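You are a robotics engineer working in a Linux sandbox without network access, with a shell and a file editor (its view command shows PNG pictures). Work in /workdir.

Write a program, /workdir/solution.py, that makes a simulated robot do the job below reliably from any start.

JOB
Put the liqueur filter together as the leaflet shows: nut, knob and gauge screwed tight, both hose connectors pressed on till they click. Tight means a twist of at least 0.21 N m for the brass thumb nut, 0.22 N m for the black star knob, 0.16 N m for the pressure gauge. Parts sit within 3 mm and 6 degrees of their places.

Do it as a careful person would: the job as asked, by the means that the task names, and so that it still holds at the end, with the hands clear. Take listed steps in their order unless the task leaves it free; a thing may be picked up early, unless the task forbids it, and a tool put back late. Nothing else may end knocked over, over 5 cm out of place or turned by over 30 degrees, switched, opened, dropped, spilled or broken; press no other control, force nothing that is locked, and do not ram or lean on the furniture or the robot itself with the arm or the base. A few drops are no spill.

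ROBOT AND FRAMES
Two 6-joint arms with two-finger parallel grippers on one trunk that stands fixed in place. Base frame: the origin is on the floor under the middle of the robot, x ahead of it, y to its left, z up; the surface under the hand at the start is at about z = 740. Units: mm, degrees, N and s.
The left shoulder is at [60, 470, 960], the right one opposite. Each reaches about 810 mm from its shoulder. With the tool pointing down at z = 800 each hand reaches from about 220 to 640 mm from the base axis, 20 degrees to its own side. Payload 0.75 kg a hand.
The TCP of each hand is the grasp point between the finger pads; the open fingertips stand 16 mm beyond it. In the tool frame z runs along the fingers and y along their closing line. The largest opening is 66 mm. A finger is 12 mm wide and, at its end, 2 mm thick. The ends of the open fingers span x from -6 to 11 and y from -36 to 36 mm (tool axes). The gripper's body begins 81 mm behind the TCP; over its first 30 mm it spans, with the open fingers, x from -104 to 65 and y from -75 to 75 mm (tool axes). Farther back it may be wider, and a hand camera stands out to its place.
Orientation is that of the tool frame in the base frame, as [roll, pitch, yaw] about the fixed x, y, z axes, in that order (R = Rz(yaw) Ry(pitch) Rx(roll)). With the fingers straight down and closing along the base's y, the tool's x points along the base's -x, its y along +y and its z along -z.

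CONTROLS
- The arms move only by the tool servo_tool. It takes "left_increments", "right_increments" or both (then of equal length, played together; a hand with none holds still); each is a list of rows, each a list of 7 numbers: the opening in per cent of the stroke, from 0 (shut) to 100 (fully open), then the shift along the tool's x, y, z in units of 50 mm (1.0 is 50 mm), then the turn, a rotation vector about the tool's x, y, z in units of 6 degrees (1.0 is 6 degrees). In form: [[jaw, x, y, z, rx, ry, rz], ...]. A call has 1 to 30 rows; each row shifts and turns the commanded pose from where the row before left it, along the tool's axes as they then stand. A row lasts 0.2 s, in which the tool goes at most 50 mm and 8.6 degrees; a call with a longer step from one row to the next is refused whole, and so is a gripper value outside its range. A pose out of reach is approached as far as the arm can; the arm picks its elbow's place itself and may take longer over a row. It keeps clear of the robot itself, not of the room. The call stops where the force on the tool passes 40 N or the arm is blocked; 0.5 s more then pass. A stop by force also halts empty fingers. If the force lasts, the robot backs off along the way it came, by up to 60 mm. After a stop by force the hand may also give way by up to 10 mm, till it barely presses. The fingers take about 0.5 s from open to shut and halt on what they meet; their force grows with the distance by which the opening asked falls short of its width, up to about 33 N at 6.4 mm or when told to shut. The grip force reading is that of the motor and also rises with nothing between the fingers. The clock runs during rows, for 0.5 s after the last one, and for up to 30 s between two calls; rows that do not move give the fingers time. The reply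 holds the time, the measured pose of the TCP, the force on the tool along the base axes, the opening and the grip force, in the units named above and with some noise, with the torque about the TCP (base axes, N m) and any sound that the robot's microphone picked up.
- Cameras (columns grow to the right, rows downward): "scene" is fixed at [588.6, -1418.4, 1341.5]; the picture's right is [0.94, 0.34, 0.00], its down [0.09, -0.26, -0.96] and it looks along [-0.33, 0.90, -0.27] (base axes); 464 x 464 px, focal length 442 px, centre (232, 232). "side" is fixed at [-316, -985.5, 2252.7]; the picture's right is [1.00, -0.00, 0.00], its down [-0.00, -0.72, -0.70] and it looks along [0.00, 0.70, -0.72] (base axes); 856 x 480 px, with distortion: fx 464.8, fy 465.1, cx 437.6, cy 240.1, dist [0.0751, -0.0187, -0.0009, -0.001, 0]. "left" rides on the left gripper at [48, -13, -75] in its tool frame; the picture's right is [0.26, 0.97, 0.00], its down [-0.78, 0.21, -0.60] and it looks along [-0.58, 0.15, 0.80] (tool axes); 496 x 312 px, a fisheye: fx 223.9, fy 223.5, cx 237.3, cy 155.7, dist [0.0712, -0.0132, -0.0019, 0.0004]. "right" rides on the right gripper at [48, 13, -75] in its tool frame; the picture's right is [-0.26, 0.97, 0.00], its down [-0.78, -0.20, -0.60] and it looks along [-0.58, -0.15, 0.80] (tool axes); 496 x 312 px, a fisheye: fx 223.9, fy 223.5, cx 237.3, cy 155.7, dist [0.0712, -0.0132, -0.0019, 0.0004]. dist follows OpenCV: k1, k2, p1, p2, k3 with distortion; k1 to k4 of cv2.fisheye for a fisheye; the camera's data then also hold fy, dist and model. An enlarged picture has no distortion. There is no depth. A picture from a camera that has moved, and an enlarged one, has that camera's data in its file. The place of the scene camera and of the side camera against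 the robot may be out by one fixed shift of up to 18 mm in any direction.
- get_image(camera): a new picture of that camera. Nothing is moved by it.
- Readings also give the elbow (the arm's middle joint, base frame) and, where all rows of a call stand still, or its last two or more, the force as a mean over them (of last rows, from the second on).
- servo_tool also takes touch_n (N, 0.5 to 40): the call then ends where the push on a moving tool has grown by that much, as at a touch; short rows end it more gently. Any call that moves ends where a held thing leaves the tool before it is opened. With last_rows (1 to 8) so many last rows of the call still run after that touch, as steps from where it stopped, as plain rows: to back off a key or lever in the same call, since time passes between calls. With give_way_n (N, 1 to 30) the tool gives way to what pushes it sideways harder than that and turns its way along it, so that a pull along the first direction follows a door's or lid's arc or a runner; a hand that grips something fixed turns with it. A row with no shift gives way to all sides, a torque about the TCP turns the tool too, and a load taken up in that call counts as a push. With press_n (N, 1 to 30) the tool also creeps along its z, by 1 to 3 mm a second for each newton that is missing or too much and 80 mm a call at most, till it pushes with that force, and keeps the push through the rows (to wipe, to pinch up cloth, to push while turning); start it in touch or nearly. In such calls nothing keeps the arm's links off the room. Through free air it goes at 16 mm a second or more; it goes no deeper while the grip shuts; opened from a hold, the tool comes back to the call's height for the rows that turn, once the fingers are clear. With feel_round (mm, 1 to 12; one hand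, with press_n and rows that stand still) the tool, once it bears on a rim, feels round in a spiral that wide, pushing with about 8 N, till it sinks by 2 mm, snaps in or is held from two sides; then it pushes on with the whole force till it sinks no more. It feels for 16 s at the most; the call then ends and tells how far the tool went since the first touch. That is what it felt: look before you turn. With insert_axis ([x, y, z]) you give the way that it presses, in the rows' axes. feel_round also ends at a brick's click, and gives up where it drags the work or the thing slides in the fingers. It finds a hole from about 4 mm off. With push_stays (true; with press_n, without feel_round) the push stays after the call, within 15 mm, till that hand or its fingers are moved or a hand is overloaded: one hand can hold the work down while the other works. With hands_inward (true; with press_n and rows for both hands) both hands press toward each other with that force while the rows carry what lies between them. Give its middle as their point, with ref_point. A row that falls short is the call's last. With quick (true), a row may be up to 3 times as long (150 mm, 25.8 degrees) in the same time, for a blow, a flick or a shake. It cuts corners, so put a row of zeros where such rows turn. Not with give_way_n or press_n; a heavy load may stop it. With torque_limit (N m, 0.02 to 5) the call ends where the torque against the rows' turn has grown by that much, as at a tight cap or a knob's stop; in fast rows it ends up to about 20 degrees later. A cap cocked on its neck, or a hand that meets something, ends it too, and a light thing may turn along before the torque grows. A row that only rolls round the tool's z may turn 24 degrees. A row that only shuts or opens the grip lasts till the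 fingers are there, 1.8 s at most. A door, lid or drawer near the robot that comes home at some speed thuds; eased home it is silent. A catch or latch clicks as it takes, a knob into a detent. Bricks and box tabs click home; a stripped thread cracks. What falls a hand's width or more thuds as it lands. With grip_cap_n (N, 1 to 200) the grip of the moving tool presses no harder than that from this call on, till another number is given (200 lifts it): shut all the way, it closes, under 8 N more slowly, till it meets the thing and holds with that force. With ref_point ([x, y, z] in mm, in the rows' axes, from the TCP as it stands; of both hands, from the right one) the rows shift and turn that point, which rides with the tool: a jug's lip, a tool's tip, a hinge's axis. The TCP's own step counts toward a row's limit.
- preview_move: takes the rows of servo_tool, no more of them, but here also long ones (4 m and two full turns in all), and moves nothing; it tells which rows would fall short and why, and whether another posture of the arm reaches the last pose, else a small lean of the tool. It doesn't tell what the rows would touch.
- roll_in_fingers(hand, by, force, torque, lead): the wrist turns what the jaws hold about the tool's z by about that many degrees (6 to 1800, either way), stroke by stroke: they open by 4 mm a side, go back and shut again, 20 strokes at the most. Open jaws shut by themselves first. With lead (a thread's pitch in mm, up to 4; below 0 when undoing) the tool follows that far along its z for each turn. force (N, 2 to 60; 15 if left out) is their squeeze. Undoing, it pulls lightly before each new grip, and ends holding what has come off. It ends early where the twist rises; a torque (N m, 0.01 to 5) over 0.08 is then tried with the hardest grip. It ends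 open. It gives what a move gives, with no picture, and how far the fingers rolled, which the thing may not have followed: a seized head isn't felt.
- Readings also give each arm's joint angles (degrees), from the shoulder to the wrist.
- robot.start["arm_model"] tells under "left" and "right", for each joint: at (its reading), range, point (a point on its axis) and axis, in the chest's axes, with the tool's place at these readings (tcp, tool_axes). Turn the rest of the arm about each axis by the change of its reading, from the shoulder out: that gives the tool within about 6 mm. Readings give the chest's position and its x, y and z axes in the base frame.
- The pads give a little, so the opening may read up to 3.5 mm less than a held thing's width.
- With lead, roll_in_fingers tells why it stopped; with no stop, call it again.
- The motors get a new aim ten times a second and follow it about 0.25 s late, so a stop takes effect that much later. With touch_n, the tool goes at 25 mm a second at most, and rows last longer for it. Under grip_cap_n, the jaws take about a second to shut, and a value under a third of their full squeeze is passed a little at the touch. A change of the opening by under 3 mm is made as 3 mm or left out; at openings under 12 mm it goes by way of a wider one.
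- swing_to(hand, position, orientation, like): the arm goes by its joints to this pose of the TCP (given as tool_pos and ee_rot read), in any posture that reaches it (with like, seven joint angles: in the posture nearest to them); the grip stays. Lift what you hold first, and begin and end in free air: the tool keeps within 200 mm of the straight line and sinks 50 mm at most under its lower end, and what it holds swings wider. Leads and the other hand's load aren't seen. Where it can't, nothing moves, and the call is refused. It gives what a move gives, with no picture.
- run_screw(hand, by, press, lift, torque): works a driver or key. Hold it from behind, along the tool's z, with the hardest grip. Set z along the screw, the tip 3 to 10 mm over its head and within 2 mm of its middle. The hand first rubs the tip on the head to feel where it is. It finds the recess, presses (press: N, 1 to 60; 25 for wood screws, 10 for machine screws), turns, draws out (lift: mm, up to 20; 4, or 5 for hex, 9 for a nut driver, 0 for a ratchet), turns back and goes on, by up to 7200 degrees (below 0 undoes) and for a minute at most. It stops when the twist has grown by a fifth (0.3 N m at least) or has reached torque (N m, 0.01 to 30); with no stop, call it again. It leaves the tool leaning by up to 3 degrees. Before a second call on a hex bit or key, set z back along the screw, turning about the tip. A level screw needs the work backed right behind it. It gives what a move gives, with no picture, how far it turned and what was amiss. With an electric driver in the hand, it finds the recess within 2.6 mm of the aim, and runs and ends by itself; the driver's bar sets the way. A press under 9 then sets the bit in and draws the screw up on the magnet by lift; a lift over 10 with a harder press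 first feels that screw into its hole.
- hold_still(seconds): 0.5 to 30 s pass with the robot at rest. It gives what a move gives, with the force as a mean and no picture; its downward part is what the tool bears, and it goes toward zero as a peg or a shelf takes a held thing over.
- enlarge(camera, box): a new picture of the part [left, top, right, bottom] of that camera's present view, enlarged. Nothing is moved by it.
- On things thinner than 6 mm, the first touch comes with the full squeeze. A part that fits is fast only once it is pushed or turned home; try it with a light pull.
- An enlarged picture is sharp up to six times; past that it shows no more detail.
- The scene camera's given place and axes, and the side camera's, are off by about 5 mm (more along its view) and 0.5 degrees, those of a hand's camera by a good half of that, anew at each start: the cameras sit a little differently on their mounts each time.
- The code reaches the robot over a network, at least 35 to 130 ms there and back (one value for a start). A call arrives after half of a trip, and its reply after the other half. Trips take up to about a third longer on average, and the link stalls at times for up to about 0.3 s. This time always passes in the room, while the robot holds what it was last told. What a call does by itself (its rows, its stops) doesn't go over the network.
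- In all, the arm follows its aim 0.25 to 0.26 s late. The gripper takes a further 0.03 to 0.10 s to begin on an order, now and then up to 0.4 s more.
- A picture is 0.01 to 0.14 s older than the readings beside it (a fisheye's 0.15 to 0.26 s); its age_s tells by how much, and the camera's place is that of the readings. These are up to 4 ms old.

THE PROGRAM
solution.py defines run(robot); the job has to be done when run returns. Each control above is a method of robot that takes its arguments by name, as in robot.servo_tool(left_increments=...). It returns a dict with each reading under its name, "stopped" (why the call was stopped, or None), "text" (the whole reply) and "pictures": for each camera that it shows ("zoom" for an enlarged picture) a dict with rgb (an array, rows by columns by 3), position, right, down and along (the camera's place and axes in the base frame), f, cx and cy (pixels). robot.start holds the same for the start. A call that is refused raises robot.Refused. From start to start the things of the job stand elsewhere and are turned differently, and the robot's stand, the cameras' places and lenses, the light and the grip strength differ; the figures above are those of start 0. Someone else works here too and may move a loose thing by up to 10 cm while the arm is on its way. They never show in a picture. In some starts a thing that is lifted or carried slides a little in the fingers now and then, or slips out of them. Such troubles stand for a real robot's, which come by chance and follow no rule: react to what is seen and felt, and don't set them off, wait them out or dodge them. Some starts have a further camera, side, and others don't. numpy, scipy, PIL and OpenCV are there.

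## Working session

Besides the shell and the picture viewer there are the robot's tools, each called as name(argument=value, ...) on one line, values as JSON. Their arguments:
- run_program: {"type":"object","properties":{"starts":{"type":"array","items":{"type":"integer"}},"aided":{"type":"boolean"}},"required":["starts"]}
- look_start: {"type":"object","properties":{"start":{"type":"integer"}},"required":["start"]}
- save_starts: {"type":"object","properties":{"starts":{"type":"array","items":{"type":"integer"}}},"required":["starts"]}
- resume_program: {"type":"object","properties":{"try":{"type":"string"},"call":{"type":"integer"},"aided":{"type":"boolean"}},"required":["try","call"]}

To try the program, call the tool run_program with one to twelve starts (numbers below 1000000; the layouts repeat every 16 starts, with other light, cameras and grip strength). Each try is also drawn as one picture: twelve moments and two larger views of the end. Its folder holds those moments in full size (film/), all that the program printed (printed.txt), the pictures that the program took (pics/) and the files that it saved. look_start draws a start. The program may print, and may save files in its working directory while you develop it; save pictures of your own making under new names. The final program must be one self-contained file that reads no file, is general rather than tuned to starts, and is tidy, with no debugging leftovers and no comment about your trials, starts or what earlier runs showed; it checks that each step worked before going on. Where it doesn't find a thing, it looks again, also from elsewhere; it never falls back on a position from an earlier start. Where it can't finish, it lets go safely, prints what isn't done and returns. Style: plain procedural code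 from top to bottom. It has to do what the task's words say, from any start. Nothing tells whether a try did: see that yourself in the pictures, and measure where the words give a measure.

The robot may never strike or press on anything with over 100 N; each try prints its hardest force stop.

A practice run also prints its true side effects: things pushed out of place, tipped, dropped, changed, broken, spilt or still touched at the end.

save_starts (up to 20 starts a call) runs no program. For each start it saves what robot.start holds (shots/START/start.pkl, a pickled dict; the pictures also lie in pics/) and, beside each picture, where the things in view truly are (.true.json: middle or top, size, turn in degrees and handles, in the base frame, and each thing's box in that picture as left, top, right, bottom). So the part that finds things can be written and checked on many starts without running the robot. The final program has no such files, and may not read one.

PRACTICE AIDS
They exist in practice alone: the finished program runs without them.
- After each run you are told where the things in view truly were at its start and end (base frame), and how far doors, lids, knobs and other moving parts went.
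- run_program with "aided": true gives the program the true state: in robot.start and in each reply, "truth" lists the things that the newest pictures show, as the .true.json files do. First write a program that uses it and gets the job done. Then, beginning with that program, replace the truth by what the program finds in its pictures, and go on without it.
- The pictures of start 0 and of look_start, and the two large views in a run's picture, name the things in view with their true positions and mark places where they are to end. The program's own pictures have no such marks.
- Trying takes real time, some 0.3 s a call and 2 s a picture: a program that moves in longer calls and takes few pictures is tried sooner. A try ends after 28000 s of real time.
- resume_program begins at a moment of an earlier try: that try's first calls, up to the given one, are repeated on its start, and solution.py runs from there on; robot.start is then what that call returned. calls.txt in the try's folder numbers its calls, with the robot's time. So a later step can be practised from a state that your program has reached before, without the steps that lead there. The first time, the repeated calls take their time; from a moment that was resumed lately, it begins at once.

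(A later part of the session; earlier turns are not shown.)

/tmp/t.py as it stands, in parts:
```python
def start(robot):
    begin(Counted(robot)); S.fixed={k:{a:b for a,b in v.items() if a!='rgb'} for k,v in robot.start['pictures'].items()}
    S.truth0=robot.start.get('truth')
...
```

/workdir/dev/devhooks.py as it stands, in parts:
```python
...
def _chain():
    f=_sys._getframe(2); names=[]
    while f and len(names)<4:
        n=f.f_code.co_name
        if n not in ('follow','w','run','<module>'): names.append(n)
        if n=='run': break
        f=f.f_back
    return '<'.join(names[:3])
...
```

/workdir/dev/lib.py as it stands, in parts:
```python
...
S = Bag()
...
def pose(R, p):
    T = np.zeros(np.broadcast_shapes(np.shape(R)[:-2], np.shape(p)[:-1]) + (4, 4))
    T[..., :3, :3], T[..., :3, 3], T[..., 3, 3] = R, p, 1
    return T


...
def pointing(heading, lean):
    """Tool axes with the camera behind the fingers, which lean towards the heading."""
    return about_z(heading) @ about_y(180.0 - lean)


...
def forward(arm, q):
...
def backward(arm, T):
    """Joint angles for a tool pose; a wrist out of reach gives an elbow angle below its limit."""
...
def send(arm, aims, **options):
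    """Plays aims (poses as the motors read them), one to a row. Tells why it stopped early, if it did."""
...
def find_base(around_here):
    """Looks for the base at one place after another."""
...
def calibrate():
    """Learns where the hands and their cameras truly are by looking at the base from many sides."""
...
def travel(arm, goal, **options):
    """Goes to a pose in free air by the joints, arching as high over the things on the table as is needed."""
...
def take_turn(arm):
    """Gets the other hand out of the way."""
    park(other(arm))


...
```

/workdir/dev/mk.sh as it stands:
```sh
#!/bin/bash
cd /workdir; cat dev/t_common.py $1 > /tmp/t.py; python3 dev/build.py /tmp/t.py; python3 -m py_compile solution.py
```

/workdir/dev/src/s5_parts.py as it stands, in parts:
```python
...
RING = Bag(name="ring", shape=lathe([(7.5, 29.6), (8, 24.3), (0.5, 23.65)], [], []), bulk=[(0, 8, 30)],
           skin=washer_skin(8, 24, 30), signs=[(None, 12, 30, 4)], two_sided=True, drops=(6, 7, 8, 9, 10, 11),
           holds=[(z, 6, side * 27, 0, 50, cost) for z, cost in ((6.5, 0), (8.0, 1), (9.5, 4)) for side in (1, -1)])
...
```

```bash
cd /workdir; sed -i 's/drops=(6, 7, 8, 9, 10, 11)/drops=range(8, 17, 2)/' dev/src/s5_parts.py; cat >> dev/devhooks.py <<'E'
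JL=[]
def record():
    G=globals(); s0=send
    def w(arm,aims,**o):
        q0,a0=arm.q.copy(),backward(arm,arm.aim); r=s0(arm,aims,**o)
        JL.append(dict(arm=arm.name,q0=q0,a0=a0,aims=backward(arm,np.array(aims)),q=arm.q.copy(),stop=r,held=arm.held and arm.held.kind.name,t=S.reply['t'],F=arm.force,T=arm.torque,o=o,chain=_chain()))
        pickle.dump(JL,open('joints.pkl','wb')); return r
    G['send']=w
E
cat > dev/t_f.py <<'E'
def run(robot):
    record(); start(robot); find_base([(430,0),(430,130),(430,-130)]); calibrate()
    arm=S.arms[1]; take_turn(arm)
    for p,lean in (([420,-130,960],0),([330,-380,930],0),([560,-200,940],35)):
        travel(arm,pose(pointing(20,lean),p),rest=3)
        q=backward(arm,arm.aim)
        for d in [1]*6+[-1]*14+[1]*14:
            q=q+d*np.array([.1,.2,.13,.05,.05,.1]); send(arm,[forward(arm,q)])
        for k in range(3): send(arm,[arm.aim]*10)
        for d in (-1,1,-1,1):
            q=q+d*np.array([1,2,1.3,.5,.5,1]); send(arm,[forward(arm,q)]*3)
E
dev/mk.sh dev/t_f.py
```

```text
(no output)
```

run_program(starts=[32,33])

```text
start 32: the program ran to its end; ended at 200 s after 184 calls; force stops 0; side effects: none; picture: runs/019_start32/film.png
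truly, at the start (base frame, mm): filter base middle [442.0, 110.0, 819.0], turned -10.0 degrees; red seal ring middle [324.0, 448.0, 748.0], turned 87.0 degrees; blue spacer disc middle [445.0, 523.0, 745.0], turned 116.0 degrees; brown filter pad middle [481.0, 295.0, 754.0], turned -131.0 degrees; blue spacer disc middle [608.0, 257.0, 752.0], turned -98.0 degrees; yellow filter pad middle [560.0, 365.0, 754.0], turned -90.0 degrees; blue spacer disc middle [502.0, 365.0, 754.0], turned -94.0 degrees; white filter pad middle [432.0, 449.0, 754.0], turned -176.0 degrees; blue spacer disc middle [404.0, 347.0, 754.0], turned 118.0 degrees; clear filter bell middle [553.0, -46.0, 804.0], turned 84.0 degrees; brass thumb nut middle [345.0, -177.0, 752.0], turned -72.0 degrees; black star knob middle [415.0, -275.0, 750.0], turned -96.0 degrees; pressure gauge middle [462.0, -86.0, 765.0], turned -40.0 degrees; red hose connector middle [415.0, -155.0, 760.0], turned 19.0 degrees; blue hose connector middle [558.0, -124.0, 760.0], turned -167.0 degrees; fittings board middle [478.0, -125.0, 749.0], turned -90.0 degrees
truly, at the end (base frame, mm): filter base middle [442.0, 110.0, 819.0], turned -10.0 degrees; red seal ring middle [324.0, 448.0, 748.0], turned 87.0 degrees; blue spacer disc middle [445.0, 523.0, 745.0], turned 116.0 degrees; brown filter pad middle [481.0, 295.0, 754.0], turned -131.0 degrees; blue spacer disc middle [608.0, 257.0, 752.0], turned -98.0 degrees; yellow filter pad middle [560.0, 365.0, 754.0], turned -90.0 degrees; blue spacer disc middle [502.0, 365.0, 754.0], turned -94.0 degrees; white filter pad middle [432.0, 449.0, 754.0], turned -176.0 degrees; blue spacer disc middle [404.0, 347.0, 754.0], turned 118.0 degrees; clear filter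 bell middle [553.0, -46.0, 804.0], turned 84.0 degrees; brass thumb nut middle [345.0, -177.0, 752.0], turned -72.0 degrees; black star knob middle [415.0, -275.0, 750.0], turned -96.0 degrees; pressure gauge middle [462.0, -86.0, 765.0], turned -40.0 degrees; red hose connector middle [415.0, -155.0, 760.0], turned 19.0 degrees; blue hose connector middle [558.0, -124.0, 760.0], turned -167.0 degrees; fittings board middle [478.0, -125.0, 749.0], turned -90.0 degrees

start 33: the program ran to its end; ended at 200 s after 186 calls; force stops 0; side effects: none; picture: runs/019_start33/film.png
truly, at the start (base frame, mm): filter base middle [426.0, -145.0, 819.0], turned 33.0 degrees; red seal ring middle [396.0, 115.0, 753.0], turned -90.0 degrees; blue spacer disc middle [519.0, 185.0, 754.0], turned 167.0 degrees; brown filter pad middle [478.0, 35.0, 754.0], turned -90.0 degrees; blue spacer disc middle [547.0, 10.0, 754.0], turned -62.0 degrees; yellow filter pad middle [538.0, 118.0, 754.0], turned -2.0 degrees; blue spacer disc middle [478.0, 115.0, 754.0], turned -90.0 degrees; white filter pad middle [539.0, 280.0, 745.0], turned -28.0 degrees; blue spacer disc middle [379.0, 0.0, 754.0], turned -57.0 degrees; clear filter bell middle [529.0, -371.0, 804.0], turned -44.0 degrees; brass thumb nut middle [342.0, -356.0, 752.0], turned -83.0 degrees; black star knob middle [429.0, -508.0, 750.0], turned 62.0 degrees; pressure gauge middle [413.0, -265.0, 760.0], turned -179.0 degrees; red hose connector middle [424.0, -388.0, 760.0], turned -38.0 degrees; blue hose connector middle [474.0, -235.0, 751.0], turned -66.0 degrees; fittings board middle [478.0, -375.0, 749.0], turned -90.0 degrees
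truly, at the end (base frame, mm): filter base middle [426.0, -145.0, 819.0], turned 33.0 degrees; red seal ring middle [396.0, 115.0, 753.0], turned -90.0 degrees; blue spacer disc middle [519.0, 185.0, 754.0], turned 167.0 degrees; brown filter pad middle [478.0, 35.0, 754.0], turned -90.0 degrees; blue spacer disc middle [547.0, 10.0, 754.0], turned -62.0 degrees; yellow filter pad middle [538.0, 118.0, 754.0], turned -2.0 degrees; blue spacer disc middle [478.0, 115.0, 754.0], turned -90.0 degrees; white filter pad middle [539.0, 280.0, 745.0], turned -28.0 degrees; blue spacer disc middle [379.0, 0.0, 754.0], turned -57.0 degrees; clear filter bell middle [529.0, -371.0, 804.0], turned -44.0 degrees; brass thumb nut middle [342.0, -356.0, 752.0], turned -83.0 degrees; black star knob middle [429.0, -508.0, 750.0], turned 62.0 degrees; pressure gauge middle [413.0, -265.0, 760.0], turned -179.0 degrees; red hose connector middle [424.0, -388.0, 760.0], turned -38.0 degrees; blue hose connector middle [474.0, -235.0, 751.0], turned -66.0 degrees; leaflet middle [772.0, -124.0, 873.0], turned -84.0 degrees
```

```bash
cd /workdir; wc -l dev/src/* dev/*.py | tail -80; cat dev/src/s1_core.py dev/src/s2_motion.py
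```

```text
   223 dev/src/s1_core.py
    88 dev/src/s2_motion.py
   223 dev/src/s3_vision.py
   200 dev/src/s4_base.py
    73 dev/src/s5_parts.py
   295 dev/src/s6_plan.py
   281 dev/src/s7_find.py
   195 dev/src/s8_carry.py
    14 dev/a1.py
    17 dev/a10.py
    10 dev/a11.py
    10 dev/a2.py
    33 dev/a3.py
    26 dev/a4.py
    16 dev/a5.py
    15 dev/a6.py
    37 dev/a7.py
    15 dev/a8.py
    14 dev/a9.py
     8 dev/b1.py
     7 dev/b2.py
    13 dev/b3.py
    16 dev/b4.py
    16 dev/b5.py
    15 dev/b6.py
    18 dev/b7.py
     9 dev/b8.py
     5 dev/build.py
    45 dev/c1.py
    11 dev/c10.py
    12 dev/c11.py
     6 dev/c12.py
    19 dev/c2.py
    23 dev/c3.py
    16 dev/c4.py
    13 dev/c5.py
    37 dev/c6.py
    18 dev/c7.py
    11 dev/c8.py
    20 dev/c9.py
    20 dev/cam0.py
    19 dev/d1.py
   106 dev/devhooks.py
    55 dev/dims.py
    31 dev/ex.py
    86 dev/fit0.py
    17 dev/kin0.py
  1594 dev/lib.py
    13 dev/mont.py
    47 dev/off.py
    16 dev/summ.py
    10 dev/t_a.py
    24 dev/t_cal.py
    38 dev/t_common.py
    21 dev/t_e1.py
    12 dev/t_e2.py
    20 dev/t_e3.py
    25 dev/t_e4.py
    13 dev/t_e5.py
    16 dev/t_e6.py
    11 dev/t_f.py
    13 dev/t_fric.py
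    39 dev/t_sv.py
    19 dev/world.py
  4388 total
"""Puts the liqueur filter together: ring, discs and pads, nut, bell, knob, gauge, hose connectors."""
from types import SimpleNamespace as Bag

import cv2
import numpy as np
from scipy.spatial.transform import Rotation

HANDS = ("left", "right")
UP = np.array([0.0, 0.0, 1.0])
STROKE = 66.0
UPPER_ARM, ELBOW_BEND, FOREARM, HAND_LENGTH = 305.94, 11.31, 300.0, 199.8
JOINT_LOW = np.array([-170.0, -100.0, 23.0, -135.0, 14.0, -170.0])
JOINT_HIGH = np.array([170.0, 67.0, 170.0, 135.0, 122.0, 170.0])
FRICTION = np.array([0.27, 0.65, 0.38, 0.12, 0.1, 0.3])

# Sections (x from, x to, y from, y to, z) through a finger, y counted outward from its pad.
FINGER = [[(-3.5, 7.5, 0, 2, 16), (-27, 30, 0, 20, -47)], [(-27, 30, 0, 20, -47), (-20, 22, 0, 22, -81)]]

TABLE = 740.0
PLATE, BOSS, SHOULDER, ROD_TOP = 24.0, 31.7, 117.0, 158.0
NIPPLE = {"red": (-67.0, -28.4), "blue": (67.0, -28.4)}
STUD = (66.6, 32.2)
STEEL = np.array([0.99, 0.99, 1.02])

S = Bag()


class Trouble(Exception):
    """A step did not work."""


# ---------------------------------------------------------------- geometry

def length(v):
    return np.linalg.norm(v, axis=-1)


def unit(v):
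    v = np.asarray(v, float)
    return v / (length(v)[..., None] + 1e-12)


def from_rotvec(degrees):
    return cv2.Rodrigues(np.radians(np.asarray(degrees, float)))[0]


def to_rotvec(R):
    return Rotation.from_matrix(R).as_rotvec(degrees=True)


def plane_turn(degrees, i, j):
    c, s = np.cos(np.radians(degrees)), np.sin(np.radians(degrees))
    R = np.zeros(np.shape(c) + (3, 3))
    R[..., i, i], R[..., j, j], R[..., i, j], R[..., j, i], R[..., 3 - i - j, 3 - i - j] = c, c, -s, s, 1
    return R


def about_y(degrees):
    return plane_turn(degrees, 2, 0)


def about_z(degrees):
    return plane_turn(degrees, 0, 1)


def angle(a, b):
    return np.degrees(np.arctan2(length(np.cross(a, b)), np.dot(a, b)))


def bearing(v):
    return np.degrees(np.arctan2(v[..., 1], v[..., 0]))


def wrap(degrees):
    return (degrees + 180.0) % 360.0 - 180.0


def swing(a, b):
    """The shortest rotation that takes direction a to direction b."""
    axis = np.cross(a, b)
    if length(axis) < 1e-9:
        axis = np.cross(a, [0.3, 0.5, 0.8])
    return from_rotvec(unit(axis) * angle(a, b))


def pose(R, p):
    T = np.zeros(np.broadcast_shapes(np.shape(R)[:-2], np.shape(p)[:-1]) + (4, 4))
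    T[..., :3, :3], T[..., :3, 3], T[..., 3, 3] = R, p, 1
    return T


def upright(p):
    return pose(np.eye(3), p)


def inverse(T):
    R = T[..., :3, :3].swapaxes(-1, -2)
    return pose(R, -(R @ T[..., :3, 3:])[..., 0])


def carry(T, points):
    points = np.asarray(points, float)
    return points @ T[..., :3, :3].swapaxes(-1, -2) + (T[..., None, :3, 3] if T.ndim > 2 and points.ndim > 1 else T[..., :3, 3])


def shifted(T, by):
    return pose(T[..., :3, :3], T[..., :3, 3] + by)


def backed(T, by):
    """A tool pose drawn back along the fingers."""
    return shifted(T, -by * T[..., :3, 2])


def turned(T, R, centre):
    return pose(R @ T[:3, :3], centre + R @ (T[:3, 3] - centre))


def between(A, B, share):
    R = A[:3, :3] @ from_rotvec(share * to_rotvec(A[:3, :3].T @ B[:3, :3]))
    return pose(R, A[:3, 3] + share * (B[:3, 3] - A[:3, 3]))


def gap(A, B):
    """Distance and angle between two poses."""
    return length(A[:3, 3] - B[:3, 3]), np.degrees(np.arccos(np.clip(((A[:3, :3] * B[:3, :3]).sum() - 1) / 2, -1, 1)))


def pointing(heading, lean):
    """Tool axes with the camera behind the fingers, which lean towards the heading."""
    return about_z(heading) @ about_y(180.0 - lean)


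def circle(radius, z, count):
    a = np.linspace(0, 2 * np.pi, int(count), endpoint=False)
    return np.c_[radius * np.cos(a), radius * np.sin(a), 0 * a + z]


# ---------------------------------------------------------------- the arms

def forward(arm, q):
    R = about_z(-arm.side * q[..., 0]) @ about_y(q[..., 1])
    p = arm.shoulder + R @ [60.0, 0.0, 300.0]
    R = R @ about_y(q[..., 2])
    p = p + FOREARM * R[..., 2]
    R = R @ about_z(-arm.side * q[..., 3]) @ about_y(q[..., 4]) @ about_z(-arm.side * q[..., 5])
    return pose(R, p + HAND_LENGTH * R[..., 2])


def backward(arm, T):
    """Joint angles for a tool pose; a wrist out of reach gives an elbow angle below its limit."""
    d = T[..., :3, 3] - HAND_LENGTH * T[..., :3, 2] - arm.shoulder
    far = length(d)
    slope = np.degrees(np.arctan2(length(d[..., :2]), d[..., 2]))
    upper, fore = (np.degrees(np.arccos(np.clip((a * a + far * far - b * b) / (2 * a * far), -1, 1)))
                   for a, b in ((UPPER_ARM, FOREARM), (FOREARM, UPPER_ARM)))
    q2 = slope - upper - ELBOW_BEND
    q3 = slope + fore - q2 - np.maximum(0.0, far - UPPER_ARM - FOREARM)
    M = (about_z(bearing(d)) @ about_y(slope + fore)).swapaxes(-1, -2) @ T[..., :3, :3]
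    return np.stack([-arm.side * bearing(d), q2, q3, -arm.side * bearing(M[..., 2]),
                     np.degrees(np.arccos(np.clip(M[..., 2, 2], -1, 1))), -arm.side * bearing(M[..., 2, :] * [-1, 1, 0])], -1)


def joints_for(arm, T):
    """What the joints read when the tool truly is at T."""
    q = backward(arm, T) - arm.fix[:6]
    q[..., 5] = wrap(q[..., 5])
    return q


def slack(q):
    """Degrees left to the nearest joint limit."""
    return np.minimum(q - JOINT_LOW, JOINT_HIGH - q).min(-1)


def strain(q):
    """How awkward a posture is: without end beyond the joints' limits."""
    near = np.stack([(42 - q[..., 2]) / 12, (30 - q[..., 4]) / 10, (q[..., 4] - 108) / 10, (abs(q[..., 3]) - 30) / 70,
                     (abs(q[..., 5]) - 60) / 150, (abs(q[..., 5]) - 155) / 10], -1)
    return np.where(slack(q) > 0, (np.maximum(near, 0) ** 2).sum(-1), np.inf)


def read_pose(reply, name):
    return pose(Rotation.from_euler("xyz", reply[name + "_ee_rot"], degrees=True).as_matrix(), reply[name + "_tool_pos"])


def take_readings(reply):
    S.reply = reply
    for arm in S.arms:
        arm.read = read_pose(reply, arm.name)
        arm.q = backward(arm, arm.read)
        arm.width = reply[arm.name + "_width"]
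        arm.squeeze = reply[arm.name + "_gripper_force"]
        arm.force = np.array(reply.get(arm.name + "_mean force") or reply[arm.name + "_force"])
        arm.torque = np.array(reply[arm.name + "_wrist_torque"])


def other(arm):
    return S.arms[arm is S.arms[0]]


def tool(arm):
    return forward(arm, arm.q + arm.fix[:6])


def camera_pose(picture):
    u, _, vt = np.linalg.svd(np.array([picture["right"], picture["down"], picture["along"]]).T)
    return pose(u @ vt, picture["position"])


def begin(robot):
    S.robot, S.arms, S.stack, S.bell_on, S.base, S.boards, S.parts = robot, [], 0.0, False, None, [], list_parts()
    S.back = np.full(GRID.shape[1], 610.0)
    for name, side in zip(HANDS, (1, -1)):
        shoulder = np.add(robot.start["chest position"], robot.start["arm_model"][name]["point"][1])
        S.arms.append(Bag(name=name, side=side, shoulder=shoulder, fix=np.zeros(12), seat=np.zeros(3), seat_doubt=3.0,
                          jaw=STROKE, held=None, bias=np.zeros(6), drag=np.zeros(6), tint=np.ones(3, np.float32)))
    take_readings(robot.start)
    for arm in S.arms:
        arm.aim = arm.read.copy()
        arm.mount = inverse(arm.read) @ camera_pose(robot.start["pictures"][arm.name])
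        arm.lens = lens_of(robot.start["pictures"][arm.name])
        arm.open_view = develop(arm, robot.start["pictures"][arm.name])
# ---------------------------------------------------------------- moving

def send(arm, aims, **options):
    """Plays aims (poses as the motors read them), one to a row. Tells why it stopped early, if it did."""
    for first in range(0, len(aims), 30):
        rows = []
        for T in aims[first:first + 30]:
            step = inverse(arm.aim) @ T
            rows.append([float(v) for v in (100 * arm.jaw / STROKE, *(step[:3, 3] / 50), *(to_rotvec(step[:3, :3]) / 6))])
            arm.aim = T
        take_readings(S.robot.servo_tool(**{arm.name + "_increments": rows}, **options))
        if S.reply["stopped"]:
            arm.aim = arm.read.copy()
            if arm.held and "left the tool" in S.reply["stopped"]:
                raise Trouble("it slipped out of the fingers")
            return S.reply["stopped"]
    return None


def in_rows(start, aims, pace):
    """Cuts a chain of aims into rows of at most pace millimetres, and a turn to match."""
    rows = []
    for T in aims:
        far, wide = gap(start, T)
        count = int(max(far / pace, wide / min(8.0, 1.5 + pace / 3))) + 1
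        rows += [between(start, T, (k + 1) / count) for k in range(count)]
        start = T
    return rows


def follow(arm, joints, pace=40.0, rest=2, free=True, **options):
    """Goes through a chain of joint readings. Each joint is led by as much as its friction holds it back."""
    start = last = arm.q
    aims, run = [], np.zeros(6)
    for q in joints:
        run = np.where((q - last) * run < 0, 0, run) + q - last
        arm.drag = np.clip(arm.drag + (q - last) / 0.06, -1, 1)
        aims.append(forward(arm, q + arm.bias + FRICTION * arm.drag))
        last = q
    stopped = send(arm, in_rows(arm.aim, aims, pace) + aims[-1:] * rest, **options)
    if free and not stopped:
        lead = backward(arm, arm.aim) - arm.q
        slid = (abs(run) > 0.3) & ((abs(arm.q - start) > 0.15) | (abs(run) > 3))
        arm.drag = np.where(slid, np.sign(run), np.clip((lead - arm.bias) / FRICTION, -1, 1))
        arm.bias = np.clip(lead - FRICTION * arm.drag, -4, 4)
    return stopped


def straight(arm, start, goal, pace):
    return [joints_for(arm, T) for T in in_rows(start, [goal], 0.9 * pace)]


def glide(arm, goal, pace=25.0, **options):
    """A straight move of the tool to a true pose."""
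    joints = straight(arm, tool(arm), goal, pace)
    if min(min((q - JOINT_LOW).min(), (JOINT_HIGH - q).min()) for q in joints[len(joints) // 2:]) < -3:
        raise Trouble("a pose is out of reach")
    return follow(arm, joints, pace, **options)


def wrist_step(arm, point, miss, axis):
    """Turns of the two easy-going wrist joints that shift a point of the hand by about miss, as seen along an axis."""
    q = arm.q + arm.fix[:6]
    here = carry(forward(arm, q), point)
    across = np.eye(3) - 0.9 * np.outer(axis, axis)
    J = across @ np.array([carry(forward(arm, q + 0.1 * np.eye(6)[j]), point) - here for j in (3, 4)]).T / 0.1
    return np.linalg.solve(J.T @ J + 0.2 * np.eye(2), J.T @ across @ miss)


def settle(arm, goal, within=0.6, point=(0, 0, 10), high=1.5, axis=None):
    """Brings a point of the hand to its goal: by the whole arm while far off, then across an axis by the wrist alone."""
    axis = goal[:3, 2] if axis is None else axis
    for k in range(7):
        miss = carry(goal, point) - carry(tool(arm), point)
        along, across = abs(miss @ axis), length(np.cross(miss, axis))
        if k < 4 and (along > high or across > 2.5 or gap(goal, tool(arm))[1] > 1.3):
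            follow(arm, [joints_for(arm, goal)], rest=2)
        elif across > within:
            q = backward(arm, arm.aim)
            q[3:5] += wrist_step(arm, point, miss, axis)
            send(arm, [forward(arm, q)] * 2)
        else:
            return


def set_jaw(arm, width, rows=3, **options):
    arm.jaw = float(np.clip(width, 0.0, STROKE))
    return send(arm, [arm.aim] * rows, **options)
```

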